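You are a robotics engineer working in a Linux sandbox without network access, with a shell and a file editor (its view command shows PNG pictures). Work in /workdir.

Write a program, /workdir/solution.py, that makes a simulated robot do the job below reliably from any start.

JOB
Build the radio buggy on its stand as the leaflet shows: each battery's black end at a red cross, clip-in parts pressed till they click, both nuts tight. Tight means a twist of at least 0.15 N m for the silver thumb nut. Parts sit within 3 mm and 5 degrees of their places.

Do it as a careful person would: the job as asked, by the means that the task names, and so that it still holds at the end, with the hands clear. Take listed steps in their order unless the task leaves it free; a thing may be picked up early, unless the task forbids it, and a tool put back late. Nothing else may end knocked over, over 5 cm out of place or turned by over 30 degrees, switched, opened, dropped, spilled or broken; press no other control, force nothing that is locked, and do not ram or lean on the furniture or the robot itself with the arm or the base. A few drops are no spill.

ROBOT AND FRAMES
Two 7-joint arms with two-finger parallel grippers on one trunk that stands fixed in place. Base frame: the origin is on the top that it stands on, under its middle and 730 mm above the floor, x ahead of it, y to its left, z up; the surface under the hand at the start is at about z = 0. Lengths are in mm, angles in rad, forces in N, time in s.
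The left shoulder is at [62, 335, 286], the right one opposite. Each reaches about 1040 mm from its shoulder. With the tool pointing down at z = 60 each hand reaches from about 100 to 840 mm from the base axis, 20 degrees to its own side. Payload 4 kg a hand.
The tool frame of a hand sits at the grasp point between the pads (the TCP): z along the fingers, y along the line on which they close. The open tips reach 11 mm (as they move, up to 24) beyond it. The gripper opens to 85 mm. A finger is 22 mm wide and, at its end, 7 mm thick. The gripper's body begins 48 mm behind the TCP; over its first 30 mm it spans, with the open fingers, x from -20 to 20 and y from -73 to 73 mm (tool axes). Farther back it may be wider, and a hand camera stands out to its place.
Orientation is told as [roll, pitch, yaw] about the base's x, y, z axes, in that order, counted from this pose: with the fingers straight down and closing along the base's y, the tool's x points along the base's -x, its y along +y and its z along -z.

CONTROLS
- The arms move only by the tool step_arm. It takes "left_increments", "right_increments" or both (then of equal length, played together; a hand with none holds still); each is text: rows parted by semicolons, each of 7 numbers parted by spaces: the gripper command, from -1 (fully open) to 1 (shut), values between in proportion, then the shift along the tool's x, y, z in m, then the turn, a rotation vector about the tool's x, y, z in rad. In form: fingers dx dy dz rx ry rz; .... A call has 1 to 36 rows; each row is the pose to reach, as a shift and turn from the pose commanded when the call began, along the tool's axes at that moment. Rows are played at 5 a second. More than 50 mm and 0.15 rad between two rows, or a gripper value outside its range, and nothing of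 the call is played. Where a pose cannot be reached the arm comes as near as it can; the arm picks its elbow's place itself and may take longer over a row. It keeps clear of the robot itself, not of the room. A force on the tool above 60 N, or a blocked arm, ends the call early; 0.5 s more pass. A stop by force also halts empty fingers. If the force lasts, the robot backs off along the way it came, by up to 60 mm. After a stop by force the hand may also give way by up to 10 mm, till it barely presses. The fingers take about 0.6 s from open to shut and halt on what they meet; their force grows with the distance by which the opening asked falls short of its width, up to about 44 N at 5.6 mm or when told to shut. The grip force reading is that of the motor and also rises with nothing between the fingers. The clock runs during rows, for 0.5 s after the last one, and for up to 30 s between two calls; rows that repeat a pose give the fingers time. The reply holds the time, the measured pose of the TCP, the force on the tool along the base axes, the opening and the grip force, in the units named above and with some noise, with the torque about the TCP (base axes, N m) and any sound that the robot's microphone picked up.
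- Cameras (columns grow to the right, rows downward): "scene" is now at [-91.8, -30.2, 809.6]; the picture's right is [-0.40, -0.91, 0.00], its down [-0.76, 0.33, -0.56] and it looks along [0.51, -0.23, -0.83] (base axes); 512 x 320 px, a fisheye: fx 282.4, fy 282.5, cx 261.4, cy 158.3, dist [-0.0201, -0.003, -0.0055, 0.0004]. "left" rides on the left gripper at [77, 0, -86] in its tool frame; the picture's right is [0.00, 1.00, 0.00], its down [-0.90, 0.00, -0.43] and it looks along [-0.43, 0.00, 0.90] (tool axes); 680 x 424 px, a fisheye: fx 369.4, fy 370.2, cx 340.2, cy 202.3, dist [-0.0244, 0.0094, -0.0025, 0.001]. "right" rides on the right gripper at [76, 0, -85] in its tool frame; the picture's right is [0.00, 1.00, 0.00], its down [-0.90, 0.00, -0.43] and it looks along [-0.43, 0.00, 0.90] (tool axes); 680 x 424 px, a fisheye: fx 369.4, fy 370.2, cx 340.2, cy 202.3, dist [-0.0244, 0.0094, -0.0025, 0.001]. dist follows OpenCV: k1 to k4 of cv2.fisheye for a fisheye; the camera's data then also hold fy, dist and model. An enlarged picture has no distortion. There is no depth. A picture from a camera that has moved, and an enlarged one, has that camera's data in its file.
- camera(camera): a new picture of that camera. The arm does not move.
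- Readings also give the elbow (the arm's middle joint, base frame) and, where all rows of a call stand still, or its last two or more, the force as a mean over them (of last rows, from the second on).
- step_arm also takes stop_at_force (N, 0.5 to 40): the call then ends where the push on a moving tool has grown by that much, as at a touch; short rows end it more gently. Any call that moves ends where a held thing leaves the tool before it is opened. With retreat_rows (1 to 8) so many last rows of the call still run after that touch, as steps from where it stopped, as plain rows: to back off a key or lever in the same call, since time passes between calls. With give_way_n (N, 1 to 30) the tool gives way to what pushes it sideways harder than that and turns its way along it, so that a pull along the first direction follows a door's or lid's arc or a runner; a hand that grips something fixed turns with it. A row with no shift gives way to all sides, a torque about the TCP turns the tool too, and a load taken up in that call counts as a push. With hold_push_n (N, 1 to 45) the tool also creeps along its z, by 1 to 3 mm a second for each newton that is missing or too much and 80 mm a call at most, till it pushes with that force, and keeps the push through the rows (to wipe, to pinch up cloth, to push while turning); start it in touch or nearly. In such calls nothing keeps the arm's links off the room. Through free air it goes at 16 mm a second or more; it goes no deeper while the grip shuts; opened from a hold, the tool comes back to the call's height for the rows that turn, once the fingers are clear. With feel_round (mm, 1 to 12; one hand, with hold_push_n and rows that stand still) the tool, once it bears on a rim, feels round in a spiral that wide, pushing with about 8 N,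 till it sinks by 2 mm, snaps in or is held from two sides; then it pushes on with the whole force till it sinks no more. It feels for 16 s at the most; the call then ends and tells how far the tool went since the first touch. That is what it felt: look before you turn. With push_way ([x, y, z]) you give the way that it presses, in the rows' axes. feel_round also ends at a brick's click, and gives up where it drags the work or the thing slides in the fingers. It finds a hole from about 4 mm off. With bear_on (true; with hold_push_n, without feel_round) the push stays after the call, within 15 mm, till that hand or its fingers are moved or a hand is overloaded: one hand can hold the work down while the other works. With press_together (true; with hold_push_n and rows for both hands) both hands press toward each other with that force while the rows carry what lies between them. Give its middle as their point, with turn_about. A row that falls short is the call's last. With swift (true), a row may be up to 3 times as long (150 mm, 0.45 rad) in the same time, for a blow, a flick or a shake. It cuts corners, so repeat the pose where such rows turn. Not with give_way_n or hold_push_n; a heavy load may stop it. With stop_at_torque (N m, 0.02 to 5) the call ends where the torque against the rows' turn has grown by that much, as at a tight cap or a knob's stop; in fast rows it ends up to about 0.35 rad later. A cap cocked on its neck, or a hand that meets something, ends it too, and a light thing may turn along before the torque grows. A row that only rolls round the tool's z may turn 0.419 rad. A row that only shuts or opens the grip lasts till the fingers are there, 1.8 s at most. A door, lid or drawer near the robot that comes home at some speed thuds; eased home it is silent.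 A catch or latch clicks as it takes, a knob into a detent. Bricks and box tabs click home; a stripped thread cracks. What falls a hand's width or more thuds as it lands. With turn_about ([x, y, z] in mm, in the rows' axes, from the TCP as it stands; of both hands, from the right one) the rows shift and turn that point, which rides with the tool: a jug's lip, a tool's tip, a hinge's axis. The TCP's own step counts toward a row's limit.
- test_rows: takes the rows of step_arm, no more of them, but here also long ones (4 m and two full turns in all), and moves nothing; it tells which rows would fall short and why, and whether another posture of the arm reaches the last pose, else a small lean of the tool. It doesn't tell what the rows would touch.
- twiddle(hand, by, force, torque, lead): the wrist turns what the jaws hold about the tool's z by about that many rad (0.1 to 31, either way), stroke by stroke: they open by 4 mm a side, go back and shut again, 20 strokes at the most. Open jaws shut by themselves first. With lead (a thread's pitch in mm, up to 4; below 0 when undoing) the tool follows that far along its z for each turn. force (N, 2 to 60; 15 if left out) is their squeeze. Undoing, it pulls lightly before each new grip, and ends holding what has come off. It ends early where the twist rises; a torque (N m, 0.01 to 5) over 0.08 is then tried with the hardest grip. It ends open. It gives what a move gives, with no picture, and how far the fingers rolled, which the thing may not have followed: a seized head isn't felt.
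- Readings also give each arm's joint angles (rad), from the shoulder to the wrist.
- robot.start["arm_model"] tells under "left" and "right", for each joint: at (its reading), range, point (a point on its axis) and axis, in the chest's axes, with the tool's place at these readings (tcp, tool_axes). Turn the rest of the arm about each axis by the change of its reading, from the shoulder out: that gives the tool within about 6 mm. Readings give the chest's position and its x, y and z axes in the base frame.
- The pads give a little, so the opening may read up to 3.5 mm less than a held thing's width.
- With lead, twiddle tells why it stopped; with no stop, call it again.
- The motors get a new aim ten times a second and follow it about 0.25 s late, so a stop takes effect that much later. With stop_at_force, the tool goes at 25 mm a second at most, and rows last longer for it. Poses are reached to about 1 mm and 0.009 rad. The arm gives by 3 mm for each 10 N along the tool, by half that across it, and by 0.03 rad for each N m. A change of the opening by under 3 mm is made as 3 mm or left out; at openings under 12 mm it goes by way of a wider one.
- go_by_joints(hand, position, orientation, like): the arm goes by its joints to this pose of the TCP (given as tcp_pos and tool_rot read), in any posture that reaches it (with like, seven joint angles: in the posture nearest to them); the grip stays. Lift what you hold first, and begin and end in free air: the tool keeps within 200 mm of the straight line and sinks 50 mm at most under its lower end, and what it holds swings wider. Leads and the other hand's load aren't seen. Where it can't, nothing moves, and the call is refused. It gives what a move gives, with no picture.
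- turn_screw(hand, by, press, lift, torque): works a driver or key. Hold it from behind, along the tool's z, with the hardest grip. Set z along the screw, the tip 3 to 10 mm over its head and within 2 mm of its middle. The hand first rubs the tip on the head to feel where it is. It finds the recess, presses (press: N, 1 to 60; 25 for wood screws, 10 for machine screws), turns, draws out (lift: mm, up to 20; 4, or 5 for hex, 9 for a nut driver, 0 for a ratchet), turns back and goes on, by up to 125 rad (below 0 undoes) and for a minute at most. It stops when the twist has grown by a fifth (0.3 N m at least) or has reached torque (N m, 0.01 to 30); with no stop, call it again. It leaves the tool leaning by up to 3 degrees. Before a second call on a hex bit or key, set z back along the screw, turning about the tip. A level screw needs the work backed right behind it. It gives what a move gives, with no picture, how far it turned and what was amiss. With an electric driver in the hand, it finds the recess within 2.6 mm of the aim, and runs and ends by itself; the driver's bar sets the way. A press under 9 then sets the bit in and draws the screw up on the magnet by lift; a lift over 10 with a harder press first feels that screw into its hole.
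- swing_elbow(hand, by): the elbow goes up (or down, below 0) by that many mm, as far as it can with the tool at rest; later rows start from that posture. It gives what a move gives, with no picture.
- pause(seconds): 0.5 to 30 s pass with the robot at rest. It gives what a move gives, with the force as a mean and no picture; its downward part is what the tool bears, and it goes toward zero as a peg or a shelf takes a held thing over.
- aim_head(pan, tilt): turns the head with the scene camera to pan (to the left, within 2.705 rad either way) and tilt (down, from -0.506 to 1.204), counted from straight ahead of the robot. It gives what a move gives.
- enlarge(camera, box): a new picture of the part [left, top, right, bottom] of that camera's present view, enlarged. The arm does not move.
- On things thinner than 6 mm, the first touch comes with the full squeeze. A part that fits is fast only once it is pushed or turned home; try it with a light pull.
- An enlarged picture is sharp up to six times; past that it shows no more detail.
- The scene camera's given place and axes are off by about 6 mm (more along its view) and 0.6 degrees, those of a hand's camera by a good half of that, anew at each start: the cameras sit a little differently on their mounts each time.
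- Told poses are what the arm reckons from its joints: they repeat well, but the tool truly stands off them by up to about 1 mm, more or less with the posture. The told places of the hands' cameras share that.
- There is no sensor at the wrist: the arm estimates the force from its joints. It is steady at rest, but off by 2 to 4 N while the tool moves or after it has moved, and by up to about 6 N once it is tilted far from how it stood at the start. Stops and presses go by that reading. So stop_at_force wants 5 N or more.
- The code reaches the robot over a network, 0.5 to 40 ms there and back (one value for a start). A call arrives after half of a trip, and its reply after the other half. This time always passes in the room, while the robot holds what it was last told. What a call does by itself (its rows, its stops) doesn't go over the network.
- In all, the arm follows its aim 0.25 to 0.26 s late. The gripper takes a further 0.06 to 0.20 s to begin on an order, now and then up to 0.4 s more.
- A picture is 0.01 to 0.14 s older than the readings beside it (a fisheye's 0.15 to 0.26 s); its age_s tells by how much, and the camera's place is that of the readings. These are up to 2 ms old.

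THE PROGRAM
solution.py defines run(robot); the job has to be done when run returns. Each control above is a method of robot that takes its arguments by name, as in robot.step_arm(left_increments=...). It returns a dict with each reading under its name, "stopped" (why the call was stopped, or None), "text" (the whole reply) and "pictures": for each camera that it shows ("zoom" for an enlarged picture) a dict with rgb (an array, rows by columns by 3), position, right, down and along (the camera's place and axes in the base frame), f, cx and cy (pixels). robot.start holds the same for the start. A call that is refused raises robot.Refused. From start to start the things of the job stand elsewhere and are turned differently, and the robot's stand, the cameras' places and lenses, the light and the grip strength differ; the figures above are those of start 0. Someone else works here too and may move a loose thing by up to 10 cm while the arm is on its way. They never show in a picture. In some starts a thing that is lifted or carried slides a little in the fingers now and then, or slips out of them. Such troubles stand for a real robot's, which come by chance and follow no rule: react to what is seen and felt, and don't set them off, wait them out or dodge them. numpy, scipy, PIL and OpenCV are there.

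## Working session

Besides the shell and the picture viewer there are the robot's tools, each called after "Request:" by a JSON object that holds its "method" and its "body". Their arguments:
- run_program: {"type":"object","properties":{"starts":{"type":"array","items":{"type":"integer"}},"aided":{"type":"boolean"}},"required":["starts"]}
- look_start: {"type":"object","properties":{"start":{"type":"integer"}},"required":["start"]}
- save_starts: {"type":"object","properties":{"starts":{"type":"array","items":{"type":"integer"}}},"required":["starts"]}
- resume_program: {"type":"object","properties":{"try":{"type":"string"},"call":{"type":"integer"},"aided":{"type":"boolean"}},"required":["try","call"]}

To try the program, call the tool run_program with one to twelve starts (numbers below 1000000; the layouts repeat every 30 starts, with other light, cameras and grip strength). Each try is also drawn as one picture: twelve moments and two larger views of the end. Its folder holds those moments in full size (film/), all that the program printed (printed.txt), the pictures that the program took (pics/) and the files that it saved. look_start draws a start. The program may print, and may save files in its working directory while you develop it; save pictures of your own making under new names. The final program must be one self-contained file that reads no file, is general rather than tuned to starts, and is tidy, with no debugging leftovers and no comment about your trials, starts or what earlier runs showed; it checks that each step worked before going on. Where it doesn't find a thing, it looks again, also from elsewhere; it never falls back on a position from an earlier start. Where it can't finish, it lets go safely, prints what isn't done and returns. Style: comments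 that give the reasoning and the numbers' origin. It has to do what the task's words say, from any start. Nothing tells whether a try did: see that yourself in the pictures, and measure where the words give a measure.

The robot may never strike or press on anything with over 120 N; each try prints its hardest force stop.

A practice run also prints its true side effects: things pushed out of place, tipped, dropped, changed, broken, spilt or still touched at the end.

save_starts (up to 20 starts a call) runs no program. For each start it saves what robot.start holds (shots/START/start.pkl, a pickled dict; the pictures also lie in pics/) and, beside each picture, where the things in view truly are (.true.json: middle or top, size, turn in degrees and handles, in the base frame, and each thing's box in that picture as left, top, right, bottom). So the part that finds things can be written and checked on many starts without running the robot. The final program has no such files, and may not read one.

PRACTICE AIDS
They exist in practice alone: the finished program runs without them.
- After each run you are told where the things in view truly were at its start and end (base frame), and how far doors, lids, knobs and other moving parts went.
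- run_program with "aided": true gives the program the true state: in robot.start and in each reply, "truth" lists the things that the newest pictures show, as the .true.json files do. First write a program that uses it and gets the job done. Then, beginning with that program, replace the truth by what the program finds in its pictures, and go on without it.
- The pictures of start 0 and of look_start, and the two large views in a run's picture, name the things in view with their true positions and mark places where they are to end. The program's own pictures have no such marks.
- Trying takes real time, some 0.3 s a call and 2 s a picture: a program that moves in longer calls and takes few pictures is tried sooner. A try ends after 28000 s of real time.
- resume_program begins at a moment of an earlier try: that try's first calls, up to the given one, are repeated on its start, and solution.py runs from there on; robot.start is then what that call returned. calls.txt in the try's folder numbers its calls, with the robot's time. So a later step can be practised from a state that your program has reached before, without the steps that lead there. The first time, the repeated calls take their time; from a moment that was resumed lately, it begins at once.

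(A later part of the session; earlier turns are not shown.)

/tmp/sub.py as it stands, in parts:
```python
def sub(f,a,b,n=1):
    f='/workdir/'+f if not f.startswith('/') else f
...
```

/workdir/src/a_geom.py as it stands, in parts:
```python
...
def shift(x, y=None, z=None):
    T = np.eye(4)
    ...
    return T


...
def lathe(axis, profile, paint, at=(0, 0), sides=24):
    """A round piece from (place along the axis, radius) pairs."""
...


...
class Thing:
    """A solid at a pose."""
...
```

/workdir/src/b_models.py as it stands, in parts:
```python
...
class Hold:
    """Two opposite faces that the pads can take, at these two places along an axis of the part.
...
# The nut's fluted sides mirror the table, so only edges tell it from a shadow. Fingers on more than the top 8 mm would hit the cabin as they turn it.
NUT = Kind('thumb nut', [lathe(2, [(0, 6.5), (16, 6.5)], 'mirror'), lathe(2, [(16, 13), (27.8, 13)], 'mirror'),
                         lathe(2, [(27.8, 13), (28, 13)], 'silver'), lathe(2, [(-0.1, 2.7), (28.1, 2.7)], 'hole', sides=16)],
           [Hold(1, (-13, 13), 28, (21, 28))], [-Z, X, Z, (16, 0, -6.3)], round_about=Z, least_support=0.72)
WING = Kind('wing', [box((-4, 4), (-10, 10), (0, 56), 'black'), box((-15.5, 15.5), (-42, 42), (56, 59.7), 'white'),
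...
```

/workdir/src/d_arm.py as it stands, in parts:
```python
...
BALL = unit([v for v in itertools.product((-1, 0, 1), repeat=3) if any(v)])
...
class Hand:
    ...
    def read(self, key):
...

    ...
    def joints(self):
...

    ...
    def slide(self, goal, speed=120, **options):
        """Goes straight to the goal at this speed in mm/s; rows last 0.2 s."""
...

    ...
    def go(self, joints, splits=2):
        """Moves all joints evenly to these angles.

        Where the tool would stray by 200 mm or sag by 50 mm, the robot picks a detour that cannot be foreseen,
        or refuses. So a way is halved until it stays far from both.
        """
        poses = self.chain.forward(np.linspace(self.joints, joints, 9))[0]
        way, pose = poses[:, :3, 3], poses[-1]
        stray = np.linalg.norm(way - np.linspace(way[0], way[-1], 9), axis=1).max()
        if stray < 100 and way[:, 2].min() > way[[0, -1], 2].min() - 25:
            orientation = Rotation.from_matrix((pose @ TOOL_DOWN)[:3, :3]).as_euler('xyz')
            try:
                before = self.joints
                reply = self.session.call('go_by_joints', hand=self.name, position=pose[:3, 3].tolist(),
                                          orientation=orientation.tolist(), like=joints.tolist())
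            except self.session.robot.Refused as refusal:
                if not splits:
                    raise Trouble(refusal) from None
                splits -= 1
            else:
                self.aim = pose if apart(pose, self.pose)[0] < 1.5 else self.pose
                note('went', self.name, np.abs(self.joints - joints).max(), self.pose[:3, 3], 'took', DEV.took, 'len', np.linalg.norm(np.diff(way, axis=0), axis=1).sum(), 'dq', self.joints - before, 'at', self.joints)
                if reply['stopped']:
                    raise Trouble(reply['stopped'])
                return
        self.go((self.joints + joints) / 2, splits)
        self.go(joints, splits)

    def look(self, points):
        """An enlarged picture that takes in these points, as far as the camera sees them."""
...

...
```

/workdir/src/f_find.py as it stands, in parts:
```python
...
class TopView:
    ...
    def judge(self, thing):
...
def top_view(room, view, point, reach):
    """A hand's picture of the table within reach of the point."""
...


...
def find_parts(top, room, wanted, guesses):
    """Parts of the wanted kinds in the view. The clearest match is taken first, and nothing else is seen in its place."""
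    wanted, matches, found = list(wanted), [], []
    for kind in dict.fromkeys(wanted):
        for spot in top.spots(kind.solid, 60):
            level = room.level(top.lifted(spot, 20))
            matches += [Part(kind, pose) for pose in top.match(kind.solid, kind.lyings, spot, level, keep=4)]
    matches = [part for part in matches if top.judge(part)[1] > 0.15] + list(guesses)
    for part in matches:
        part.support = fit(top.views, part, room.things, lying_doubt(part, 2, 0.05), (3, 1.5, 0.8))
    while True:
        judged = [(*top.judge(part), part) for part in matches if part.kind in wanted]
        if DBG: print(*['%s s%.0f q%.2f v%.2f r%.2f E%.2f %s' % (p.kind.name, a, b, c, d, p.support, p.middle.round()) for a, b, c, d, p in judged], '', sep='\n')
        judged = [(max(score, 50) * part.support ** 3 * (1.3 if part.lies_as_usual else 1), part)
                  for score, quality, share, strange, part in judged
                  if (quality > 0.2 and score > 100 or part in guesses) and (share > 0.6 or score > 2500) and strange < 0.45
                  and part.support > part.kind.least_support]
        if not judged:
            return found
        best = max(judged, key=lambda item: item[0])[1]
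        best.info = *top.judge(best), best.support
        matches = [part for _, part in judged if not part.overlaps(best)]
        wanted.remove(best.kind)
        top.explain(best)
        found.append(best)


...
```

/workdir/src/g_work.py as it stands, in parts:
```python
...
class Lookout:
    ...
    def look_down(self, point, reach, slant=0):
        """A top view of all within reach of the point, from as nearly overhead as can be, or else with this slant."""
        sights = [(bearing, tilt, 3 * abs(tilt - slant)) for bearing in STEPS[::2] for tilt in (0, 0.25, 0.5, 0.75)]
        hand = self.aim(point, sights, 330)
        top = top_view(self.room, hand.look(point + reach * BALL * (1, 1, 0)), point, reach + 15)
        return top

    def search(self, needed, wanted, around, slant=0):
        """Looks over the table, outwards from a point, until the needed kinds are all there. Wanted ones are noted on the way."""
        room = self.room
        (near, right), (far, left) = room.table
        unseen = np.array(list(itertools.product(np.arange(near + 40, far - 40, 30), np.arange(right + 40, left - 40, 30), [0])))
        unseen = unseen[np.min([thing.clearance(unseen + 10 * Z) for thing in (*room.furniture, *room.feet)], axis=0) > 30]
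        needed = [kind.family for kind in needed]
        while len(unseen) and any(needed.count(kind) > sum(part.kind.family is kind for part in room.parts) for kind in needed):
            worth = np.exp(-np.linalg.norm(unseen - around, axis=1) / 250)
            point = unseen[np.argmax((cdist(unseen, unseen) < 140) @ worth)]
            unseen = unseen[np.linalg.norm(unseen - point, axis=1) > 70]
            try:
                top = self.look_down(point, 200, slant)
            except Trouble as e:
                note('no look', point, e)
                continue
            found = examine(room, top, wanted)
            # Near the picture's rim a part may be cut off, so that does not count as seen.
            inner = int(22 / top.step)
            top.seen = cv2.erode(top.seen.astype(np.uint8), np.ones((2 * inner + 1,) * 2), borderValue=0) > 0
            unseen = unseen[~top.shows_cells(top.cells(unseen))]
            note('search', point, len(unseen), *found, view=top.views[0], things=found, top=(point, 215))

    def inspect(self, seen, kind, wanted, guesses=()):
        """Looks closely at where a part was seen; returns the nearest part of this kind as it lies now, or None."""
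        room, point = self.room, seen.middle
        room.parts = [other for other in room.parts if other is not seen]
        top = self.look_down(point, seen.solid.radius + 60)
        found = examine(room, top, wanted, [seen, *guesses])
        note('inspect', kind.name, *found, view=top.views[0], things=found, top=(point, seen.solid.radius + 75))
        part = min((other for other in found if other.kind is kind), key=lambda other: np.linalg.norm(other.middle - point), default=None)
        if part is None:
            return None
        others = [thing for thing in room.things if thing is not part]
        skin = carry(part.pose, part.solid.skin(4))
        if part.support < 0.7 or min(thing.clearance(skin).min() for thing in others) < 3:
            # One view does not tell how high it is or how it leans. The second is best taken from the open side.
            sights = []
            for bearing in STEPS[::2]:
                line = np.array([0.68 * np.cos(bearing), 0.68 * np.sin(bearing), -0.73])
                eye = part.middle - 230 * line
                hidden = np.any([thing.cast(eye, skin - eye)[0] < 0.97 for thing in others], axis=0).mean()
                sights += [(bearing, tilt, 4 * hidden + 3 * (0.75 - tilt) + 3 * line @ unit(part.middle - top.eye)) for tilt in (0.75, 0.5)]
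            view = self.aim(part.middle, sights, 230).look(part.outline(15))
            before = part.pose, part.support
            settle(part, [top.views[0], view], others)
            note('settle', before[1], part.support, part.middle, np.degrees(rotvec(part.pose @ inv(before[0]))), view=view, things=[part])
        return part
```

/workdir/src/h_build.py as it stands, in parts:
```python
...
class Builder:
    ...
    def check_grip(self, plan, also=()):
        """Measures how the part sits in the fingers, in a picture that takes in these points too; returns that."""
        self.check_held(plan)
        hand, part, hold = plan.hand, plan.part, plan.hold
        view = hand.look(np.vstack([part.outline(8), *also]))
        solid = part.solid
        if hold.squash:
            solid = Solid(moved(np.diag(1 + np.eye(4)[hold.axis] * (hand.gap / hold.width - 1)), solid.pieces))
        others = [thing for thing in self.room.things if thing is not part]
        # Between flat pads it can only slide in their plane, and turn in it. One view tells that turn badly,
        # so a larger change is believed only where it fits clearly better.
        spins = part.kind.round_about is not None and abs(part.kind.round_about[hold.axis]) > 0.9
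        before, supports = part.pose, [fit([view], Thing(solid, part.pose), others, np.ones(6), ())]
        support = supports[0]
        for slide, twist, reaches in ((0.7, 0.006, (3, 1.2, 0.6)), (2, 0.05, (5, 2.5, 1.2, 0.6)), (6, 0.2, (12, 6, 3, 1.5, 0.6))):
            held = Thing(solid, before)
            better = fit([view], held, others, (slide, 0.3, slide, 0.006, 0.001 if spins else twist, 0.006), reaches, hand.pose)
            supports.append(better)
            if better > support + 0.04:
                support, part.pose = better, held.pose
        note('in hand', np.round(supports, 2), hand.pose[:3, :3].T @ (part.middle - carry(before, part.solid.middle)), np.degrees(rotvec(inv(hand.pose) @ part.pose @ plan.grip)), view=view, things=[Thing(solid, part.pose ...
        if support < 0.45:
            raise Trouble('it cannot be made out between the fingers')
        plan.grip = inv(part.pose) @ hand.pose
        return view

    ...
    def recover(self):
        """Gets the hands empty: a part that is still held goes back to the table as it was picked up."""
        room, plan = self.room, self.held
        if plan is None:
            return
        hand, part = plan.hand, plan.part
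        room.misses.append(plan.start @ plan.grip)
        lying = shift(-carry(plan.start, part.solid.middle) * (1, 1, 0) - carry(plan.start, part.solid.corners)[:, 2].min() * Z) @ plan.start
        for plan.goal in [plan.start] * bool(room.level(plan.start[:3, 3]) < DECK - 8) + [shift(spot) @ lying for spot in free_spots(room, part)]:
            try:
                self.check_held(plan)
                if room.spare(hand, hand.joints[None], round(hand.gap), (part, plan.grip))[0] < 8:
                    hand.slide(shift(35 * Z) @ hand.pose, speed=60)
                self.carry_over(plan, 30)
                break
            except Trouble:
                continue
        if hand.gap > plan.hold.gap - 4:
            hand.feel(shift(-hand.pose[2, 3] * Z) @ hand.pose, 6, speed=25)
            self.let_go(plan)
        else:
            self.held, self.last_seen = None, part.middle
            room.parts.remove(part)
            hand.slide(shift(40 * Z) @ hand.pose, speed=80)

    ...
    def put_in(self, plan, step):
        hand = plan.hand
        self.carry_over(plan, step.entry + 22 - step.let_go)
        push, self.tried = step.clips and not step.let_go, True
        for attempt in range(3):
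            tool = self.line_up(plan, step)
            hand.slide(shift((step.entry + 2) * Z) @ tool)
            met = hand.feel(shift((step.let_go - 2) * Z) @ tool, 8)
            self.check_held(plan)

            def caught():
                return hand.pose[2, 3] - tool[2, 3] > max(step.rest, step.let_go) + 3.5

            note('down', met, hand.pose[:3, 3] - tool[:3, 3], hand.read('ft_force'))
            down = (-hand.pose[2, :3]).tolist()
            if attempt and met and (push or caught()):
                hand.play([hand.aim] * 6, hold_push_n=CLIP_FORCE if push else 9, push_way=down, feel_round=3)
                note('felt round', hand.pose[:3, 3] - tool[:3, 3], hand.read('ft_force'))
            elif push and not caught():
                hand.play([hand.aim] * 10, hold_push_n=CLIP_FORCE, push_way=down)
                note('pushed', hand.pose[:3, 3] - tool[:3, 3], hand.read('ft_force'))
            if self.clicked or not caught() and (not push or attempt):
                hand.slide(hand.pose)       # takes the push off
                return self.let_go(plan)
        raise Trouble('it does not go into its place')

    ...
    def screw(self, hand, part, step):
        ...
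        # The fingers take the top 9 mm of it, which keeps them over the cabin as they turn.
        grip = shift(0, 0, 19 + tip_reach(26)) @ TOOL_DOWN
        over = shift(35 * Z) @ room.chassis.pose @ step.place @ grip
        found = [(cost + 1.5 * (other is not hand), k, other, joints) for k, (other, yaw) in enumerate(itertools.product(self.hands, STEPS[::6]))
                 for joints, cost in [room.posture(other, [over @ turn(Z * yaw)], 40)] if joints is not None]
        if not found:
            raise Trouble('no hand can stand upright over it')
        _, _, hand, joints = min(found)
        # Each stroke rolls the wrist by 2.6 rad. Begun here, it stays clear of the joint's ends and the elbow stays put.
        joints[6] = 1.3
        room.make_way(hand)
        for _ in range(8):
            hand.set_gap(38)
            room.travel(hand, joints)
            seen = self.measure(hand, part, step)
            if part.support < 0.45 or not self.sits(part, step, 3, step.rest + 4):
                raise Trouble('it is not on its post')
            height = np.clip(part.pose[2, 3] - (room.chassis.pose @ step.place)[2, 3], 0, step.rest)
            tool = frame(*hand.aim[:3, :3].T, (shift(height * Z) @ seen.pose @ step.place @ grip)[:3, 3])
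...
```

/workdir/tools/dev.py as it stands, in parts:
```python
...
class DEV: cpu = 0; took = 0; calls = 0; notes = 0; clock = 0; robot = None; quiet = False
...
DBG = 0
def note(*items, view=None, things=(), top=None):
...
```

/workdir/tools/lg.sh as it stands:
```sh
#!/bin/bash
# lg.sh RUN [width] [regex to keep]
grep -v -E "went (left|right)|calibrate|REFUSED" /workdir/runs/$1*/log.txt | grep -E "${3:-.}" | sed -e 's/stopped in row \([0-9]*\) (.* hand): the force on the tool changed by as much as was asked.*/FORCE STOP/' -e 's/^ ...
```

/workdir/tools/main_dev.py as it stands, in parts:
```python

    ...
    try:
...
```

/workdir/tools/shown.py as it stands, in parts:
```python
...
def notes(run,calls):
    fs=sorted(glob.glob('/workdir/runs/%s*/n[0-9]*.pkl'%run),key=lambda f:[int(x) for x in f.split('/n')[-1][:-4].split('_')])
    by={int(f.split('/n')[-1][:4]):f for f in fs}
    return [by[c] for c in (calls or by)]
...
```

```bash
cd /workdir && tools/lg.sh 032_start1 260 "twiddle" ; echo; tools/lg.sh 032_start2 260 "twiddle"; echo; cat runs/033*/printed.txt | cut -c1-250 | head -40
```

```text
427 <twiddle> fingers rolled: 15.184 | strokes: 6
427 twiddled [-0.72 -0.37 -0.32] 38.90 [0.07 0.84 -1.25 1.98 0.93 1.06 3.01]
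434 <twiddle> fingers rolled: 15.184 | strokes: 6
434 twiddled [-0.99 0.53 -1.71] 38.90 [0.08 0.85 -1.25 1.99 0.95 1.06 3.01]
441 <twiddle> fingers rolled: 7.889 | strokes: 5 | stopped: the twist at the wrist rose to the torque asked for
441 twiddled [0.21 0.42 -1.03] 38.30 [0.27 0.6 -0.83 2. 0.63 0.8 1.82]
448 <twiddle> fingers rolled: 0.035 | strokes: 2 | stopped: the twist at the wrist rose to the torque asked for
448 twiddled [0.04 0.14 0.07] 38.30 [0.78 0.45 -0.08 2.02 0.06 0.68 1.39]
481 <twiddle> fingers rolled: 15.01 | strokes: 6
481 twiddled [-1.02 -0.08 -0.69] 38.90 [0.36 0.89 -1.11 1.72 0.88 1.11 3.]
492 <twiddle> fingers rolled: 15.01 | strokes: 6
492 twiddled [-0.72 -0.01 -0.09] 38.30 [0.37 0.89 -1.1 1.72 0.89 1.11 3.]
503 <twiddle> fingers rolled: 8.744 | strokes: 6 | stopped: the twist at the wrist rose to the torque asked for
503 twiddled [-0.08 0.2 -0.66] 39.30 [0.79 0.62 -0.33 1.73 0.27 0.84 0.59]
509 <twiddle> fingers rolled: 0.035 | strokes: 2 | stopped: the twist at the wrist rose to the torque asked for
509 twiddled [-0.26 -0.3 -0.05] 38.30 [0.94 0.59 -0.09 1.74 0.07 0.82 1.34]

464 <twiddle> fingers rolled: 17.802 | strokes: 6
464 twiddled [0.4 1.06 -1.79] 38.40 [1.59 0.65 1.24 2.17 -0.79 0.92 -3.06]
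471 <twiddle> fingers rolled: 17.802 | strokes: 6
471 twiddled [0.62 0.99 -2.12] 38.40 [1.58 0.65 1.23 2.18 -0.8 0.89 -3.06]
478 <twiddle> fingers rolled: 2.496 | strokes: 3 | stopped: the twist at the wrist rose to the torque asked for
478 twiddled [1.18 0.76 -0.84] 38.40 [1.03 0.39 0.4 2.16 -0.25 0.64 -0.21]
484 <twiddle> fingers rolled: 0.209 | strokes: 2 | stopped: the twist at the wrist rose to the torque asked for
484 twiddled [1. 1.11 0.27] 39.20 [0.74 0.38 0.02 2.15 -0.02 0.61 1.03]
516 <twiddle> fingers rolled: 17.977 | strokes: 6
516 twiddled [-0.61 -0.16 -2.75] 38.80 [1.45 0.67 1.48 2.35 -0.87 0.94 -3.07]
527 <twiddle> fingers rolled: 17.977 | strokes: 6
527 twiddled [-0.54 -0.76 -2.72] 38.40 [1.44 0.65 1.44 2.36 -0.87 0.9 -3.06]
538 <twiddle> fingers rolled: 2.147 | strokes: 3 | stopped: the twist at the wrist rose to the torque asked for
538 twiddled [-0.55 -0.65 -0.35] 38.40 [0.7 0.28 0.31 2.34 -0.17 0.54 -0.02]
544 <twiddle> fingers rolled: 0.035 | strokes: 2 | stopped: the twist at the wrist rose to the torque asked for
544 twiddled [-1.01 0.56 0.37] 38.40 [0.44 0.28 -0.01 2.33 0.01 0.53 1.16]

start 939.5 [0.81, 0.445, -0.047, 2.005, 0.031, 0.695, 1.279] [0.001, 0.0, 0.986] 114.2 38.3 head pan, tilt: [-0.002, 1.1] []
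1.0 945.8 [0.501, 0.492, -0.473, 1.998, 0.333, 0.724, 1.977] [0.0, -0.002, -0.016] 114.7 38.9 strokes: 1 ['fingers rolled: 0.995', 'strokes: 1']
2.0 960.9 [0.199, 0.651, -0.949, 1.984, 0.693, 0.869, 2.571] [-0.005, 0.0, -0.958] 115.1 38.9 strokes: 3 ['fingers rolled: 2.007', 'strokes: 3']
4.0 989.8 [0.511, 0.487, -0.452, 1.998, 0.305, 0.723, 0.665] [0.004, 0.003, 1.327] 114.9 38.9 strokes: 3 ['fingers rolled: 3.997', 'strokes: 3']
7.0 1022.9 [0.349, 0.543, -0.688, 2.002, 0.487, 0.757, 1.206] [-0.009, 0.005, 0.607] 114.4 38.9 strokes: 4 ['fingers rolled: 6.999', 'strokes: 4']
10 1069.0 [0.227, 0.604, -0.873, 2.009, 0.635, 0.799, 1.641] [-0.022, -0.002, 0.033] 114.2 38.9 strokes: 5 ['fingers rolled: 10.001', 'strokes: 5']
```

```bash
cd /workdir && cat > /tmp/e1.py <<'EOF'
exec(open('/tmp/sub.py').read())
sub('src/d_arm.py', "                before = self.joints\n", "")
sub('src/d_arm.py', """, 'len', np.linalg.norm(np.diff(way, axis=0), axis=1).sum(), 'dq', self.joints - before, 'at', self.joints)""", ", 'at', self.joints)")
sub('src/h_build.py', """        before, supports = part.pose, [fit([view], Thing(solid, part.pose), others, np.ones(6), ())]
        support = supports[0]
""", """        before, support = part.pose, fit([view], Thing(solid, part.pose), others, np.ones(6), ())
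        supports = [support]  #DEV
""")
sub('src/h_build.py', "            supports.append(better)\n", "            supports.append(better)  #DEV\n")
sub('src/g_work.py', "            before = part.pose, part.support\n", "            before = part.pose, part.support  #DEV\n")
sub('src/g_work.py', "except Trouble as e:\n                note('no look', point, e)", "except Trouble:\n                note('no look', point)")
sub('src/g_work.py', """        top = top_view(self.room, hand.look(point + reach * BALL * (1, 1, 0)), point, reach + 15)
        return top
""", """        return top_view(self.room, hand.look(point + reach * BALL * (1, 1, 0)), point, reach + 15)
""")
sub('src/f_find.py', "for a, b, c, d, p in judged], '', sep='\\n')", "for a, b, c, d, p in judged], '', sep='\\n')  #DEV")
sub('src/f_find.py', "best.info = *top.judge(best), best.support", "best.info = *top.judge(best), best.support  #DEV")
sub('src/b_models.py', "lathe(2, [(16, 13), (27.8, 13)], 'mirror'),\n                         lathe(2, [(27.8, 13), (28, 13)], 'silver')", "lathe(2, [(16, 12.6), (27.8, 12.6)], 'mirror'),\n                         lathe(2, [(27.8, 12.6), (28, 12.6)], 'silver')")
sub('src/b_models.py', "Hold(1, (-13, 13), 28, (21, 28))", "Hold(1, (-12.6, 12.6), 28, (21, 28))")
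sub('src/h_build.py', "                hand.slide(hand.pose)       # takes the push off\n", "                # The arm is a spring: it would jump as the fingers open. Drawing back all the way could unclip the part.\n                hand.slide(shift(-1.2 * Z * push) @ hand.pose)\n")
sub('src/h_build.py', """        # Each stroke rolls the wrist by 2.6 rad. Begun here, it stays clear of the joint's ends and the elbow stays put.
        joints[6] = 1.3
""", """        joints[6] = 0       # the wrist then has room for strokes either way
""")
EOF
python3 /tmp/e1.py
cat > tools/mk.sh <<'EOF'
#!/bin/bash
# mk.sh [dev main file [state.pkl]]: library + dev helpers + main -> solution.py ; no argument: the final program
cd /workdir
if [ -n "$1" ]; then
  cat src/[a-y]_*.py tools/dev.py tools/truth.py > solution.py
  if [ -n "$2" ]; then python3 -c "
import sys,zlib,base64,pickle
d=open('$2','rb').read(); print('STATE = pickle.loads(zlib.decompress(base64.b64decode(%r)))'%base64.b64encode(d)); print('resume at call',pickle.loads(zlib.decompress(d))['calls'],file=sys.stderr)" >> solution.py; else echo "STATE = None" >> solution.py; fi
  echo "COUNT = ${COUNT:-15}" >> solution.py; cat "$1" >> solution.py
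else cat src/*.py | grep -v -E '^\s*note\(|#DEV$' > solution.py; grep -n -E 'note\(|DEV|DBG' solution.py; fi
python3 -m py_compile solution.py && rm -rf __pycache__
EOF
tools/mk.sh; wc solution.py; python3 -m pyflakes solution.py 2>&1 | head; python3 -m pylint --version 2>&1 | head -1
```

```text
  2128  14266 112658 solution.py
python3.13: No module named pyflakes
python3.13: No module named pylint
```

```bash
cd /workdir && ls runs/032_start1 | grep -v -E "^n0|^state" ; ls runs | tail -5; cat tools/truth.py | head -30; tools/lg.sh 032_start2 150 | sed -n 1,70p
```

```text
calls.txt
fault.txt
film
film.png
log.txt
pics
printed.txt
solution.py
030_start2
031_start1
032_start1
032_start2
033_start1
def truth_kind(name):
    return {'geared rear axle': REAR_AXLE, 'plain front axle': FRONT_AXLE, 'buggy body': BODY, 'toy motor': MOTOR, 'gearbox cover': COVER, 'axle clamp': CLAMP,
            'orange battery': BATTERY, 'radio receiver': RECEIVER, 'buggy bumper': BUMPER, 'silver thumb nut': NUT, 'buggy aerial': AERIAL, 'buggy wing': WING}.get(name)
def truth_part(t):
    k = truth_kind(t['name']); yaw = np.radians(t['yaw']); R = np.eye(4)
    if k is MOTOR: yaw -= np.pi / 2; R = turn(Y * np.pi / 2)
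    if k is WING: R = turn(-Y * np.radians(t['tilt']))
    return Part(k, shift(t['centre']) @ turn(Z * yaw) @ R @ shift(-k.solid.middle))
def truth_fixed(T):
    xa, ya = [t['centre'][:2] for t in T if t['name'] == 'buggy aerial'][0]; dx, yc = xa - 450, ya + 295
    out = [Thing(CHASSIS, shift(310 + dx, yc, DECK) @ turn(-Z * np.pi / 2)), Thing(BATTERY_RACK, shift(440 + dx, yc + 247.5, 0)), Thing(AERIAL_RACK, shift(450 + dx, yc - 295, 0))]
    for l in [t for t in T if t['name'] == 'buggy leaflet'][:1]:
        out.append(Thing(LEAFLET, shift(*l['centre'][:2], 0) @ turn(Z * np.radians(l['yaw'] + 90)) @ shift(-96.5, 0, 0)))
    return out, (dx, yc)
def truth_room(room, T):
    T = list({(t['name'], *t['centre']): t for t in T}.values())
    room.parts = [truth_part(t) for t in T if truth_kind(t['name'])]
    fixed, (dx, yc) = truth_fixed(T)
    room.chassis, room.racks = fixed[0], fixed[1:3]
    room.furniture += fixed[3:] + [
        Thing(Solid([box((-300, 900), (yc + 580, yc + 900), (0, 1200), 'robot')]), np.eye(4)),
        Thing(Solid([box((735 + dx, 900), (-1200, 1200), (0, 1200), 'robot')]), np.eye(4)),
        Thing(Solid([box((670 + dx, 900), (-1200, yc - 250), (170, 270), 'robot')]), np.eye(4))]
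7 room (array([-90, -900]), array([714, 438])) (array([296.66, -145.31, 31.81]), np.float64(-90.0)) (array([426.21, 102.9 , -0.06]), np.float64(180.0)
16 room (array([-90, -900]), array([714, 438])) (array([296.75, -145.64, 31.78]), np.float64(-90.0)) (array([426.34, 102.48, -0.14]), np.float64(-0.0)
27 mount 4 [-4.27 -2.23 -3.42] [-0.21 0.46 -0.12] [309.71 -148.9 32.05] [0.24 0.01 -89.62]
39 mount 4 [2.76 -1.11 -4.14] [-0.18 -0.18 -0.06] [310.16 -150.11 31.99] [0.24 0.01 -89.84]
42 rack [440.43 100.28 0.] -0.05
45 rack [450.96 -444. -0.01] 0.24
48 crosses [(0.3, 0.01), (0.44, 0.01), (0.34, 0.01)]
51 search [323.41 -144.46 0.] 728 body(179,-165,16)0.85 bumper(251,-339,7)0.97 receiver(420,-74,8)0.99 nut(384,-312,14)0.91
54 search [323.41 155.54 0.] 623 cover(176,252,14)0.84 front(235,71,23)0.75 battery(338,56,6)0.78 battery(326,256,6)0.73 battery(417,48,16)0.68 aerial
57 search [443.41 -414.46 0.] 518 wing(431,-569,11)0.83 nut(384,-311,14)0.96 nut(327,-348,14)0.96 aerial(450,-444,57)0.81
59 search [173.41 -354.46 0.] 462 bumper(250,-338,6)0.98 nut(326,-348,14)0.94
61 search [53.41 -144.46 0.] 428 body(179,-164,16)0.92 motor(96,-106,7)0.86
65 search [83.41 125.54 0.] 383 cover(177,253,15)0.89 rear(235,73,23)0.81 motor(240,149,7)0.59
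68 search [143.41 -624.46 0.] 284
70 search [473.41 -684.46 0.] 186 wing(430,-570,11)0.96
73 search [593.41 305.54 0.] 138 axle(523,253,11)0.81
76 search [653.41 -414.46 0.] 120
79 search [263.41 365.54 0.] 103 cover(177,252,14)0.85 battery(327,257,6)0.86
82 search [233.41 -804.46 0.] 73
85 search [-36.59 -504.46 0.] 61
89 search [683.41 -624.46 0.] 40
95 search [563.41 -294.46 0.] 35
99 search [-36.59 -834.46 0.] 17
102 search [563.41 -864.46 0.] 4
106 search [113.41 -264.46 0.] 3 body(178,-164,16)0.81 bumper(250,-338,6)0.95 motor(95,-106,7)0.93
109 search [443.41 35.54 0.] 2 front(279,152,23)0.79 receiver(419,-76,8)0.88 battery(338,54,6)0.93 battery(416,47,17)0.81
109 parts 15
 CHECKPOINT 0 call 110 cpu 146 mem 449
113 inspect motor motor(96,-107,7)0.89
113 plan motor left 0.09 False 0.00 0.00 1
118 approach 0.93 2.39 0.00 2.25
121 grasp False 34.00 34.00 [-0.37 0.09 0.14] [-0.4 -1. 3.1]
123 in hand [0.72 0.92 0.89 0.87] [-0. -0.9 -0.35] [-0.03 0.42 0.31]
128 in hand [0.98 0.97 0.97 0.96] [0. 0. 0.] [-0. -0. 0.]
132 plan motor right 3.42 True 1.05 0.53 1
136 approach 0.95 1.26 0.01 0.21
139 grasp False 34.00 34.00 [-0.11 0.33 -0.13] [-3.3 -1.8 1.3]
141 in hand [0.94 0.95 0.94 0.94] [0. 0. 0.] [-0. -0. 0.]
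147 in hand [0.89 0.9 0.91 0.62] [0. 0. 0.] [0. -0. -0.]
147 buggy 0.84 [0.2 -0.23 0.49] -0.15
147 line up [0.16 -0.58 11.51] [-0.01 0.08 0.33]
149 down False [-0.34 0.82 0.21] [-2. -0.9 6.1]
150 <step_arm> heard: snap
150 pushed [-0.24 0.42 -2.29] [-2.7 -4.1 27.7]
154 buggy 0.86 [-0.15 -0.6 0.1] 0.03
154 tried 0.91 [-0.05 0.14 0.13]
154 tried 0.91 [0.32 0.14 0.37]
154 tried 0.91 [-0.18 0.18 0.13]
154 placed 0.91 [0.32 0.14 0.37] [0.18 0.4 0.16]
 CHECKPOINT 1 call 155 cpu 177 mem 567
159 inspect rear axle rear(234,72,24)0.80 front(278,154,23)0.72 battery(337,57,6)0.78
159 plan rear axle right 1.51 True 0.00 0.00 0
164 approach 0.77 0.70 0.00 17.46
167 grasp False 32.40 47.00 [-0.01 -0.09 -0.54] [-0.6 -2.2 1.1]
169 in hand [0.54 0.75 0.76 0.76] [-0.82 0.26 -0.72] [0.12 0.1 -0.08]
173 in hand [0.72 0.76 0.78 0.78] [-0.43 -0.05 0.61] [0.23 -0.74 0.29]
173 buggy 0.71 [-0.24 -0.38 0.58] 0.20
173 line up [1.4 -0.69 16.84] [-0.12 -0.56 -0.26]
175 down False [-0. 0.41 -0.36] [-1.1 -1. 3.2]
179 buggy 0.74 [-0.55 -0.09 0.42] 0.34
179 tried 0.77 [0.16 0.3 0.17]
179 tried 0.77 [0.16 0.3 0.17]
179 tried 0.76 [0.15 0.25 0.25]
179 placed 0.77 [0.16 0.3 0.17] [-0.25 -0. -0.12]
 CHECKPOINT 2 call 180 cpu 194 mem 567
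183 inspect gearbox cover cover(177,253,14)0.84
183 plan gearbox cover right 0.80 True 0.01 0.00 0
190 approach 0.88 0.40 0.00 12.91
193 grasp False 46.00 46 [0.13 -0.13 -0.31] [-1.9 -1. 0.9]
195 in hand [0.87 0.95 0.5 0.57] [0.32 0.26 -0.07] [-0.17 -0.14 0.05]
```

```bash
cd /workdir && cat > tools/sm.py <<'EOF'
#!/usr/bin/env python3
# sm.py RUN... : anomalies of dev runs
import sys, glob, re
for arg in sys.argv[1:]:
  for d in sorted(glob.glob('/workdir/runs/%s*' % arg)):
    try: L = open(d + '/log.txt').read().split('\n')
    except OSError: continue
    print('==', d.split('/')[-1]); step = '-'; out = []; last = ''
    for l in L:
        t = re.sub(r' +', ' ', l).strip().replace('[ ', '[').replace(' ]', ']'); w = t.split(' ')
        if t.startswith('CHECKPOINT'): step = w[1]; last = t; continue
        if len(w) > 2 and w[0].isdigit(): t = w[0] + ' ' + ' '.join(w[2:]); w = t.split(' ')
        nums = lambda s: [float(x) for x in re.findall(r'-?\d+\.?\d*', s)]
        bad = False
        if 'TROUBLE' in t or 'REFUSED' in t or 'Error' in t or 'Trouble' in t or 'Missing' in t or 'no look' in t: bad = True
        elif re.search(r'pop|thud|crack|left the tool|out of reach|blocked|above|short', t) and '<' in t and not ('left the tool' in t and step in '13'): bad = True
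        elif len(w) > 1:
            if w[1] == 'plan' and ' False ' in t: bad = True
            if w[1] == 'felt': bad = True
            if w[1] == 'settle': bad = True
            if w[1] == 'approach' and (float(w[2]) < 0.65 or float(w[3]) > 4): bad = True
            if w[1] == 'buggy' and (float(w[2]) < 0.55 or max(map(abs, nums(t)[2:5])) > 2): bad = True
            if w[1] == 'placed' and (float(w[2]) < 0.6 or max(map(abs, nums(t)[2:4])) > 1.5): bad = True
            if w[1] == 'in' and (max(nums(t)[1:5]) < 0.62 or max(map(abs, nums(t)[5:8])) > 2.5 or max(map(abs, nums(t)[8:11])) > 3): bad = True
            if w[1] == 'mount' and int(w[2]) < 4: bad = True
            if w[1] == 'down' and w[2] == 'True' and nums(t)[3] > 6: bad = True
        if bad: print(' s%s %s' % (step, t[:190]))
    print(' ', last, '|', open(d + '/printed.txt').read().strip().split('\n')[-1][:150] if glob.glob(d + '/printed.txt') else '')
EOF
chmod +x tools/sm.py; tools/sm.py 032; tools/mk.sh tools/main_dev.py
```

```text
== 032_start1
 s0 67 plan motor left 0.22 False 0.26 0.26 2
 s0 75 TROUBLE motor the fingers missed it
 s0 82 plan motor right 0.79 False 0.26 0.26 1
 s0 120 <step_arm> heard: pop
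 s5 232 settle 0.88 0.83 [450.46 178.5 17.03] [-0.02 0.03 -0.47]
 s7 294 settle 0.93 0.86 [419.62 294.64 20.67] [-1.38 6.3 -0.24]
 s11 415 down True [0.5 -0.02 10.46] [-0.4 -0.2 1.8]
 s12 469 down True [0.03 -0.56 9.96] [0.3 0.6 0.2]
 s13 518 settle 0.90 0.78 [448.59 -294.46 58.31] [0.39 -0.73 -11.96]
 s14 544 plan wing right 0.14 False 0.00 0.02 1
 s14 REFUSED go_by_joints it found no way there; nothing moved {'hand': 'left', 'position': array([310.6 , 125.32, 155.77]), 'orientation': array([0. , -1.05, -1.57]), 'like': array([-0.25, 0.64,
  CHECKPOINT 15 call 585 cpu 327 mem 573 | built
== 032_start2
 s0 113 plan motor left 0.09 False 0.00 0.00 1
 s0 REFUSED go_by_joints it found no way there; nothing moved {'hand': 'right', 'position': array([307.58, -96.7 , 144.25]), 'orientation': array([-0.01, -0.53, 1.58]), 'like': array([0.3 , 0.27
 s6 299 settle 0.83 0.87 [416.65 49.32 17.4] [-6.63 -6.32 -0.27]
 s11 452 down True [-0.2 -0.02 11.12] [-1.8 -1.4 0.7]
 s12 498 in hand [0.63 0.84 0.89 0.83] [-0.87 0.02 2.81] [0.11 1.49 -0.07]
 s12 504 down True [-0.3 -0.49 10.06] [-1.3 -0.7 1.]
 s13 552 settle 0.90 0.86 [450.47 -444.07 57.44] [0.46 -0.34 0.]
 s14 577 plan wing right 0.08 False 0.01 0.02 1
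  CHECKPOINT 15 call 619 cpu 342 mem 567 | built
```

Request:
{"method": "run_program", "body": {"starts": [4,17,10,7]}}

```text
start 4: the program ran to its end; ended at 1963 s after 673 calls; force stops 0; side effects: none; picture: runs/034_start4/film.png
truly, at the start (base frame, mm): geared rear axle middle [281.0, 66.0, 24.0], turned -84.0 degrees; plain front axle middle [322.0, 186.0, 24.0], turned -109.0 degrees; buggy body middle [199.0, -442.0, 16.0], turned 4.0 degrees; toy motor middle [174.0, -19.0, 8.0], turned 22.0 degrees; gearbox cover middle [135.0, 120.0, 14.0], turned -31.0 degrees; axle clamp middle [403.0, -55.0, 11.0], turned 172.0 degrees; orange battery middle [464.0, 231.0, 7.0], turned 95.0 degrees; orange battery middle [556.0, 154.0, 7.0], turned 154.0 degrees; orange battery middle [423.0, 100.0, 17.0], turned -176.0 degrees; radio receiver middle [195.0, -145.0, 9.0], turned 139.0 degrees; buggy bumper middle [594.0, -553.0, 7.0], turned -87.0 degrees; silver thumb nut middle [417.0, -144.0, 14.0], turned -115.0 degrees; silver thumb nut middle [341.0, -386.0, 14.0], turned -104.0 degrees; buggy aerial middle [450.0, -445.0, 58.0], turned -90.0 degrees; buggy wing middle [580.0, -573.0, 18.0], turned -71.0 degrees; buggy chassis middle [310.0, -150.0, 54.0], turned -90.0 degrees
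truly, at the end (base frame, mm): geared rear axle middle [310.0, -68.0, 45.0], turned -89.0 degrees; plain front axle middle [311.0, -232.0, 45.0], turned 91.0 degrees; buggy body middle [310.0, -159.0, 68.0], turned -90.0 degrees; toy motor middle [307.0, -84.0, 45.0], turned -89.0 degrees; gearbox cover middle [309.0, -74.0, 47.0], turned 90.0 degrees; axle clamp middle [310.0, -232.0, 44.0], turned 90.0 degrees; orange battery middle [310.0, -142.0, 39.0], turned -90.0 degrees; orange battery middle [328.0, -142.0, 39.0], turned -89.0 degrees; orange battery middle [292.0, -142.0, 39.0], turned -90.0 degrees; radio receiver middle [310.0, -188.0, 41.0], turned -90.0 degrees; buggy bumper middle [311.0, -265.0, 39.0], turned -90.0 degrees; silver thumb nut middle [310.0, -106.0, 81.0], turned 113.0 degrees; silver thumb nut middle [310.0, -210.0, 81.0], turned 123.0 degrees; buggy aerial middle [450.0, -445.0, 58.0], turned -90.0 degrees; buggy wing middle [279.0, 130.0, 12.0], turned 180.0 degrees; buggy chassis middle [310.0, -150.0, 54.0], turned -90.0 degrees
front axle: it does not lie as it did
bumper: the wing was in the way
thumb nut: it does not sit right
olution.py", line 1814, in locate
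    raise Missing(f'the {kind.name} is nowhere to be seen')
<run_path>.Missing: the thumb nut is nowhere to be seen

start 17: the program ran to its end; ended at 1560 s after 574 calls; force stops 0; side effects: none; picture: runs/034_start17/film.png
truly, at the start (base frame, mm): geared rear axle middle [235.0, 28.0, 24.0], turned -80.0 degrees; plain front axle middle [127.0, 150.0, 24.0], turned -91.0 degrees; buggy body middle [143.0, -479.0, 16.0], turned -90.0 degrees; toy motor middle [51.0, 248.0, 8.0], turned -49.0 degrees; gearbox cover middle [214.0, 363.0, 14.0], turned -64.0 degrees; axle clamp middle [410.0, 291.0, 11.0], turned 74.0 degrees; orange battery middle [247.0, 116.0, 7.0], turned 126.0 degrees; orange battery middle [367.0, 10.0, 13.0], turned 88.0 degrees; orange battery middle [310.0, -126.0, 7.0], turned -169.0 degrees; radio receiver middle [291.0, -230.0, 9.0], turned 122.0 degrees; buggy bumper middle [-48.0, -341.0, 7.0], turned -168.0 degrees; silver thumb nut middle [340.0, -382.0, 24.0], turned 86.0 degrees; silver thumb nut middle [480.0, -480.0, 14.0], turned 63.0 degrees; buggy aerial middle [350.0, -445.0, 58.0], turned -90.0 degrees; buggy wing middle [284.0, -472.0, 12.0], turned 170.0 degrees; buggy leaflet middle [502.0, -189.0, 133.0], turned -88.0 degrees
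truly, at the end (base frame, mm): geared rear axle middle [210.0, -68.0, 45.0], turned -89.0 degrees; plain front axle middle [211.0, -232.0, 45.0], turned -89.0 degrees; buggy body middle [143.0, -479.0, 16.0], turned -90.0 degrees; toy motor middle [208.0, -84.0, 45.0], turned -89.0 degrees; gearbox cover middle [210.0, -74.0, 47.0], turned -90.0 degrees; axle clamp middle [211.0, -232.0, 44.0], turned 90.0 degrees; orange battery middle [210.0, -142.0, 39.0], turned -89.0 degrees; orange battery middle [228.0, -142.0, 39.0], turned -89.0 degrees; orange battery middle [192.0, -142.0, 39.0], turned -89.0 degrees; radio receiver middle [210.0, -188.0, 41.0], turned -89.0 degrees; buggy bumper middle [211.0, -265.0, 39.0], turned -89.0 degrees; silver thumb nut middle [340.0, -382.0, 24.0], turned 86.0 degrees; silver thumb nut middle [480.0, -480.0, 14.0], turned 63.0 degrees; buggy aerial middle [350.0, -445.0, 58.0], turned -90.0 degrees; buggy wing middle [284.0, -472.0, 12.0], turned 170.0 degrees; buggy chassis middle [210.0, -150.0, 54.0], turned -90.0 degrees
axle clamp: it has slid so that the fingers have no room
battery: stopped (right hand): the held thing left the tool; the commanded pose is now the measured one
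battery: stopped (left hand): the held thing left the tool; the commanded pose is now the measured one
bumper: it found no way there; nothing moved
body: there is no way to grip it
body: there is no way to grip it
body: there is no way to grip it
body: there is no way to grip it
body: there is no way to grip it
body: there is no way to grip it
body: there is no way to grip it
body: there is no way to grip it
body: there is no way to grip it
body: there is no way to grip it
 "solution.py", line 1793, in do_next
    raise Trouble(f'the {step.kind.name} could not be fitted')
<run_path>.Trouble: the body could not be fitted

start 10: the program ran to its end; ended at 2742 s after 963 calls; force stops 0; side effects: none; picture: runs/034_start10/film.png
truly, at the start (base frame, mm): geared rear axle middle [140.0, 9.0, 24.0], turned -96.0 degrees; plain front axle middle [186.0, 164.0, 24.0], turned -95.0 degrees; buggy body middle [223.0, -482.0, 16.0], turned 114.0 degrees; toy motor middle [74.0, 225.0, 8.0], turned 77.0 degrees; gearbox cover middle [413.0, -63.0, 14.0], turned 3.0 degrees; axle clamp middle [316.0, 320.0, 11.0], turned -159.0 degrees; orange battery middle [503.0, 90.0, 7.0], turned 105.0 degrees; orange battery middle [439.0, 78.0, 17.0], turned -1.0 degrees; orange battery middle [381.0, 22.0, 7.0], turned -81.0 degrees; radio receiver middle [478.0, -225.0, 9.0], turned -120.0 degrees; buggy bumper middle [378.0, -310.0, 7.0], turned -77.0 degrees; silver thumb nut middle [231.0, -270.0, 14.0], turned -167.0 degrees; silver thumb nut middle [488.0, -386.0, 11.0], turned -78.0 degrees; buggy aerial middle [450.0, -445.0, 58.0], turned -90.0 degrees; buggy wing middle [379.0, -546.0, 12.0], turned -28.0 degrees; buggy chassis middle [310.0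, -150.0, 54.0], turned -90.0 degrees
truly, at the end (base frame, mm): geared rear axle middle [310.0, -68.0, 45.0], turned -90.0 degrees; plain front axle middle [309.0, -231.0, 45.0], turned 89.0 degrees; buggy body middle [309.0, -158.0, 68.0], turned -91.0 degrees; toy motor middle [309.0, -84.0, 45.0], turned -91.0 degrees; gearbox cover middle [311.0, -74.0, 47.0], turned -91.0 degrees; axle clamp middle [309.0, -232.0, 44.0], turned 89.0 degrees; orange battery middle [310.0, -142.0, 39.0], turned -90.0 degrees; orange battery middle [328.0, -142.0, 39.0], turned -91.0 degrees; orange battery middle [292.0, -142.0, 39.0], turned -91.0 degrees; radio receiver middle [310.0, -188.0, 41.0], turned -90.0 degrees; buggy bumper middle [309.0, -265.0, 39.0], turned -91.0 degrees; silver thumb nut middle [310.0, -106.0, 81.0], turned 59.0 degrees; silver thumb nut middle [488.0, -386.0, 11.0], turned -78.0 degrees; buggy aerial middle [450.0, -445.0, 58.0], turned -90.0 degrees; buggy wing middle [379.0, -546.0, 12.0], turned -28.0 degrees; buggy chassis middle [310.0, -150.0, 54.0], turned -91.0 degrees
bumper: it does not lie as it did
thumb nut: it is not on its post
olution.py", line 1814, in locate
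    raise Missing(f'the {kind.name} is nowhere to be seen')
<run_path>.Missing: the thumb nut is nowhere to be seen

start 7: the program ran to its end; ended at 1882 s after 631 calls; force stops 0; side effects: none; picture: runs/034_start7/film.png
truly, at the start (base frame, mm): geared rear axle middle [170.0, 139.0, 24.0], turned -100.0 degrees; plain front axle middle [279.0, 352.0, 24.0], turned -93.0 degrees; buggy body middle [175.0, -190.0, 16.0], turned 24.0 degrees; toy motor middle [343.0, 565.0, 8.0], turned -107.0 degrees; gearbox cover middle [424.0, 72.0, 14.0], turned 174.0 degrees; axle clamp middle [352.0, 447.0, 11.0], turned 106.0 degrees; orange battery middle [545.0, 430.0, 7.0], turned -160.0 degrees; orange battery middle [349.0, 392.0, 7.0], turned -130.0 degrees; orange battery middle [354.0, 253.0, 7.0], turned -75.0 degrees; radio receiver middle [209.0, 32.0, 9.0], turned -156.0 degrees; buggy bumper middle [359.0, -333.0, 7.0], turned 12.0 degrees; silver thumb nut middle [481.0, -109.0, 14.0], turned -65.0 degrees; silver thumb nut middle [571.0, -241.0, 14.0], turned 176.0 degrees; buggy aerial middle [450.0, -245.0, 58.0], turned -90.0 degrees; buggy wing middle [543.0, -335.0, 12.0], turned -3.0 degrees; buggy chassis middle [310.0, 50.0, 54.0], turned -90.0 degrees
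truly, at the end (base frame, mm): geared rear axle middle [309.0, 133.0, 45.0], turned -89.0 degrees; plain front axle middle [311.0, -31.0, 45.0], turned 91.0 degrees; buggy body middle [310.0, 42.0, 68.0], turned -90.0 degrees; toy motor middle [307.0, 117.0, 45.0], turned -89.0 degrees; gearbox cover middle [309.0, 127.0, 47.0], turned 91.0 degrees; axle clamp middle [310.0, -31.0, 44.0], turned -89.0 degrees; orange battery middle [310.0, 58.0, 39.0], turned -90.0 degrees; orange battery middle [328.0, 59.0, 39.0], turned -89.0 degrees; orange battery middle [292.0, 58.0, 39.0], turned -90.0 degrees; radio receiver middle [310.0, 13.0, 41.0], turned 90.0 degrees; buggy bumper middle [310.0, -64.0, 39.0], turned -90.0 degrees; silver thumb nut middle [309.0, 95.0, 81.0], turned -2.0 degrees; silver thumb nut middle [310.0, -9.0, 81.0], turned 172.0 degrees; buggy aerial middle [323.0, 127.0, 114.0], turned -88.0 degrees; buggy wing middle [309.0, 161.0, 65.0], turned 90.0 degrees; blanket middle [124.0, -689.0, 17.0], its own corners [[118.0, -723.0, 1.0], [173.0, -594.0, 1.0], [107.0, -742.0, 26.0], [65.0, -814.0, 1.0]], 25% lying open
battery: it does not sit right
built
```

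```bash
cd /workdir; tools/sm.py 034
```

```text
== 034_start10
 s0 101 plan motor right 2.17 False 0.26 0.26 1
 s6 289 settle 0.87 0.83 [439.39 78.05 16.56] [-0.02 -0.27 0.55]
 s8 357 approach 0.03 0.41 0.00 1.53
 s8 357 TROUBLE bumper it does not lie as it did
 s11 507 placed 0.92 [1.83 1.25 7.56] [0.12 0.79 5.57]
 s11 524 placed 0.84 [2.71 2.02 5.11] [-0.44 1.12 -2.32]
 s11 524 TROUBLE thumb nut it is not on its post
 s11 718 settle 0.85 0.92 [309.26 -105.39 81.6] [-0.79 -0. 14.01]
 s11 722 placed 0.83 [-0.32 1.66 3.78] [-0.96 -0.77 0.02]
 s12 REFUSED go_by_joints it found no way there; nothing moved {'hand': 'left', 'position': array([-426.84, 26.89, 676.78]), 'orientation': array([-0.48, 1.27, 0.06]), 'like': array([2.04, -0.08,
 s12 REFUSED go_by_joints it found no way there; nothing moved {'hand': 'left', 'position': array([-276.67, -126.99, 689.8]), 'orientation': array([-0.77, 1.12, 0.11]), 'like': array([1.89, -0.07
 s12 REFUSED go_by_joints it found no way there; nothing moved {'hand': 'left', 'position': array([-181.47, -180.02, 695.2]), 'orientation': array([-0.84, 1.03, 0.21]), 'like': array([1.82, -0.06
 s12 935 no look [-37.62 157.54 0.]
 s12 raise Missing(f'the {kind.name} is nowhere to be seen')
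 s12 <run_path>.Missing: the thumb nut is nowhere to be seen
  CHECKPOINT 12 call 733 cpu 520 mem 546 | <run_path>.Missing: the thumb nut is nowhere to be seen
== 034_start17
 s0 90 plan motor right 2.10 False 0.26 0.26 1
 s2 168 plan gearbox cover left 1.30 False 0.54 0.52 1
 s4 250 TROUBLE axle clamp it has slid so that the fingers have no room
 s6 323 settle 0.77 0.71 [366.8 9.41 11.67] [14.9 21.42 4.41]
 s6 335 <go_by_joints> stopped (right hand): the held thing left the tool; the commanded pose is now the measured one
 s6 335 TROUBLE battery stopped (right hand): the held thing left the tool; the commanded pose is now the measured one
 s7 383 <go_by_joints> heard: thud | stopped (left hand): the held thing left the tool; the commanded pose is now the measured one
 s7 383 TROUBLE battery stopped (left hand): the held thing left the tool; the commanded pose is now the measured one
 s8 423 plan bumper right 2.22 False 0.79 0.79 1
 s8 REFUSED go_by_joints it found no way there; nothing moved {'hand': 'right', 'position': array([-334.36, 190.78, 781.89]), 'orientation': array([1.8 , -0.52, 0.72]), 'like': array([1.47, 0.16
 s8 REFUSED go_by_joints it found no way there; nothing moved {'hand': 'right', 'position': array([-417.05, 112.72, 749.45]), 'orientation': array([1.72, -0.48, 0.91]), 'like': array([1.59, 0.14
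 s8 REFUSED go_by_joints it found no way there; nothing moved {'hand': 'right', 'position': array([-417.05, 112.72, 749.45]), 'orientation': array([1.72, -0.48, 0.91]), 'like': array([1.59, 0.14
 s8 440 TROUBLE bumper it found no way there; nothing moved
 s8 454 plan bumper right 2.25 False 0.78 0.79 1
 s8 REFUSED go_by_joints it found no way there; nothing moved {'hand': 'right', 'position': array([200.95, 106.26, 157.48]), 'orientation': array([0. , -0.79, 2.09]), 'like': array([0.78, 0.51, 
 s8 REFUSED go_by_joints it found no way there; nothing moved {'hand': 'right', 'position': array([260.74, 137.19, 167.79]), 'orientation': array([0.4 , -0.6 , 0.89]), 'like': array([0.93, 0.41,
 s9 508 plan receiver left 0.23 False 0.27 0.26 0
 s10 551 TROUBLE body there is no way to grip it
 s10 553 TROUBLE body there is no way to grip it
 s10 555 TROUBLE body there is no way to grip it
 s10 557 TROUBLE body there is no way to grip it
 s10 559 TROUBLE body there is no way to grip it
 s10 561 TROUBLE body there is no way to grip it
 s10 563 TROUBLE body there is no way to grip it
 s10 565 TROUBLE body there is no way to grip it
 s10 567 TROUBLE body there is no way to grip it
 s10 569 TROUBLE body there is no way to grip it
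 s10 raise Trouble(f'the {step.kind.name} could not be fitted')
 s10 <run_path>.Trouble: the body could not be fitted
  CHECKPOINT 10 call 547 cpu 775 mem 502 | <run_path>.Trouble: the body could not be fitted
== 034_start4
 s0 77 plan motor left 0.22 False 0.25 0.26 2
 s3 175 approach 0.12 1.52 0.01 16.98
 s3 175 TROUBLE front axle it does not lie as it did
 s5 231 settle 0.81 0.85 [423.36 100. 17.53] [-0.04 0.19 0.25]
 s8 324 settle 0.69 0.90 [594.76 -552.74 6.48] [0.05 -0.01 -0.17]
 s8 328 settle 0.87 0.85 [580.16 -573.66 18.55] [0.41 0.11 0.08]
 s8 344 TROUBLE bumper the wing was in the way
 s10 413 buggy 0.54 [1.19 0.29 1.3] -0.11
 s12 528 placed 0.84 [-0.5 1.6 3.79] [-0.76 -0.33 -0.05]
 s12 528 TROUBLE thumb nut it does not sit right
 s12 raise Missing(f'the {kind.name} is nowhere to be seen')
 s12 <run_path>.Missing: the thumb nut is nowhere to be seen
  CHECKPOINT 12 call 473 cpu 354 mem 456 | <run_path>.Missing: the thumb nut is nowhere to be seen
== 034_start7
 s0 165 <step_arm> heard: pop
 s3 231 settle 0.84 0.66 [278.06 352.76 24.41] [-0.04 0.12 -0.02]
 s7 361 TROUBLE battery it does not sit right
 s7 366 settle 0.87 0.84 [309.67 58.52 38.89] [-0.19 0. -0.01]
 s7 367 placed 0.86 [0.32 -1.62 -1.73] [-0.99 -0.9 0.84]
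 s13 560 settle 0.85 0.86 [450.61 -244.65 57.35] [-0.12 -0.11 -0.]
 s14 587 plan wing right 0.25 False 0.00 0.02 1
 s14 619 buggy 0.69 [0.84 -2.29 0.92] 0.38
 s14 621 buggy 0.65 [2.39 -1.44 -0.17] 0.67
 s14 628 buggy 0.54 [-1.66 -2. 1.56] 0.18
 s14 628 placed 0.87 [1.93 -0.95 -1.2] [0.03 -0.35 -0.04]
  CHECKPOINT 15 call 629 cpu 446 mem 563 | built
```

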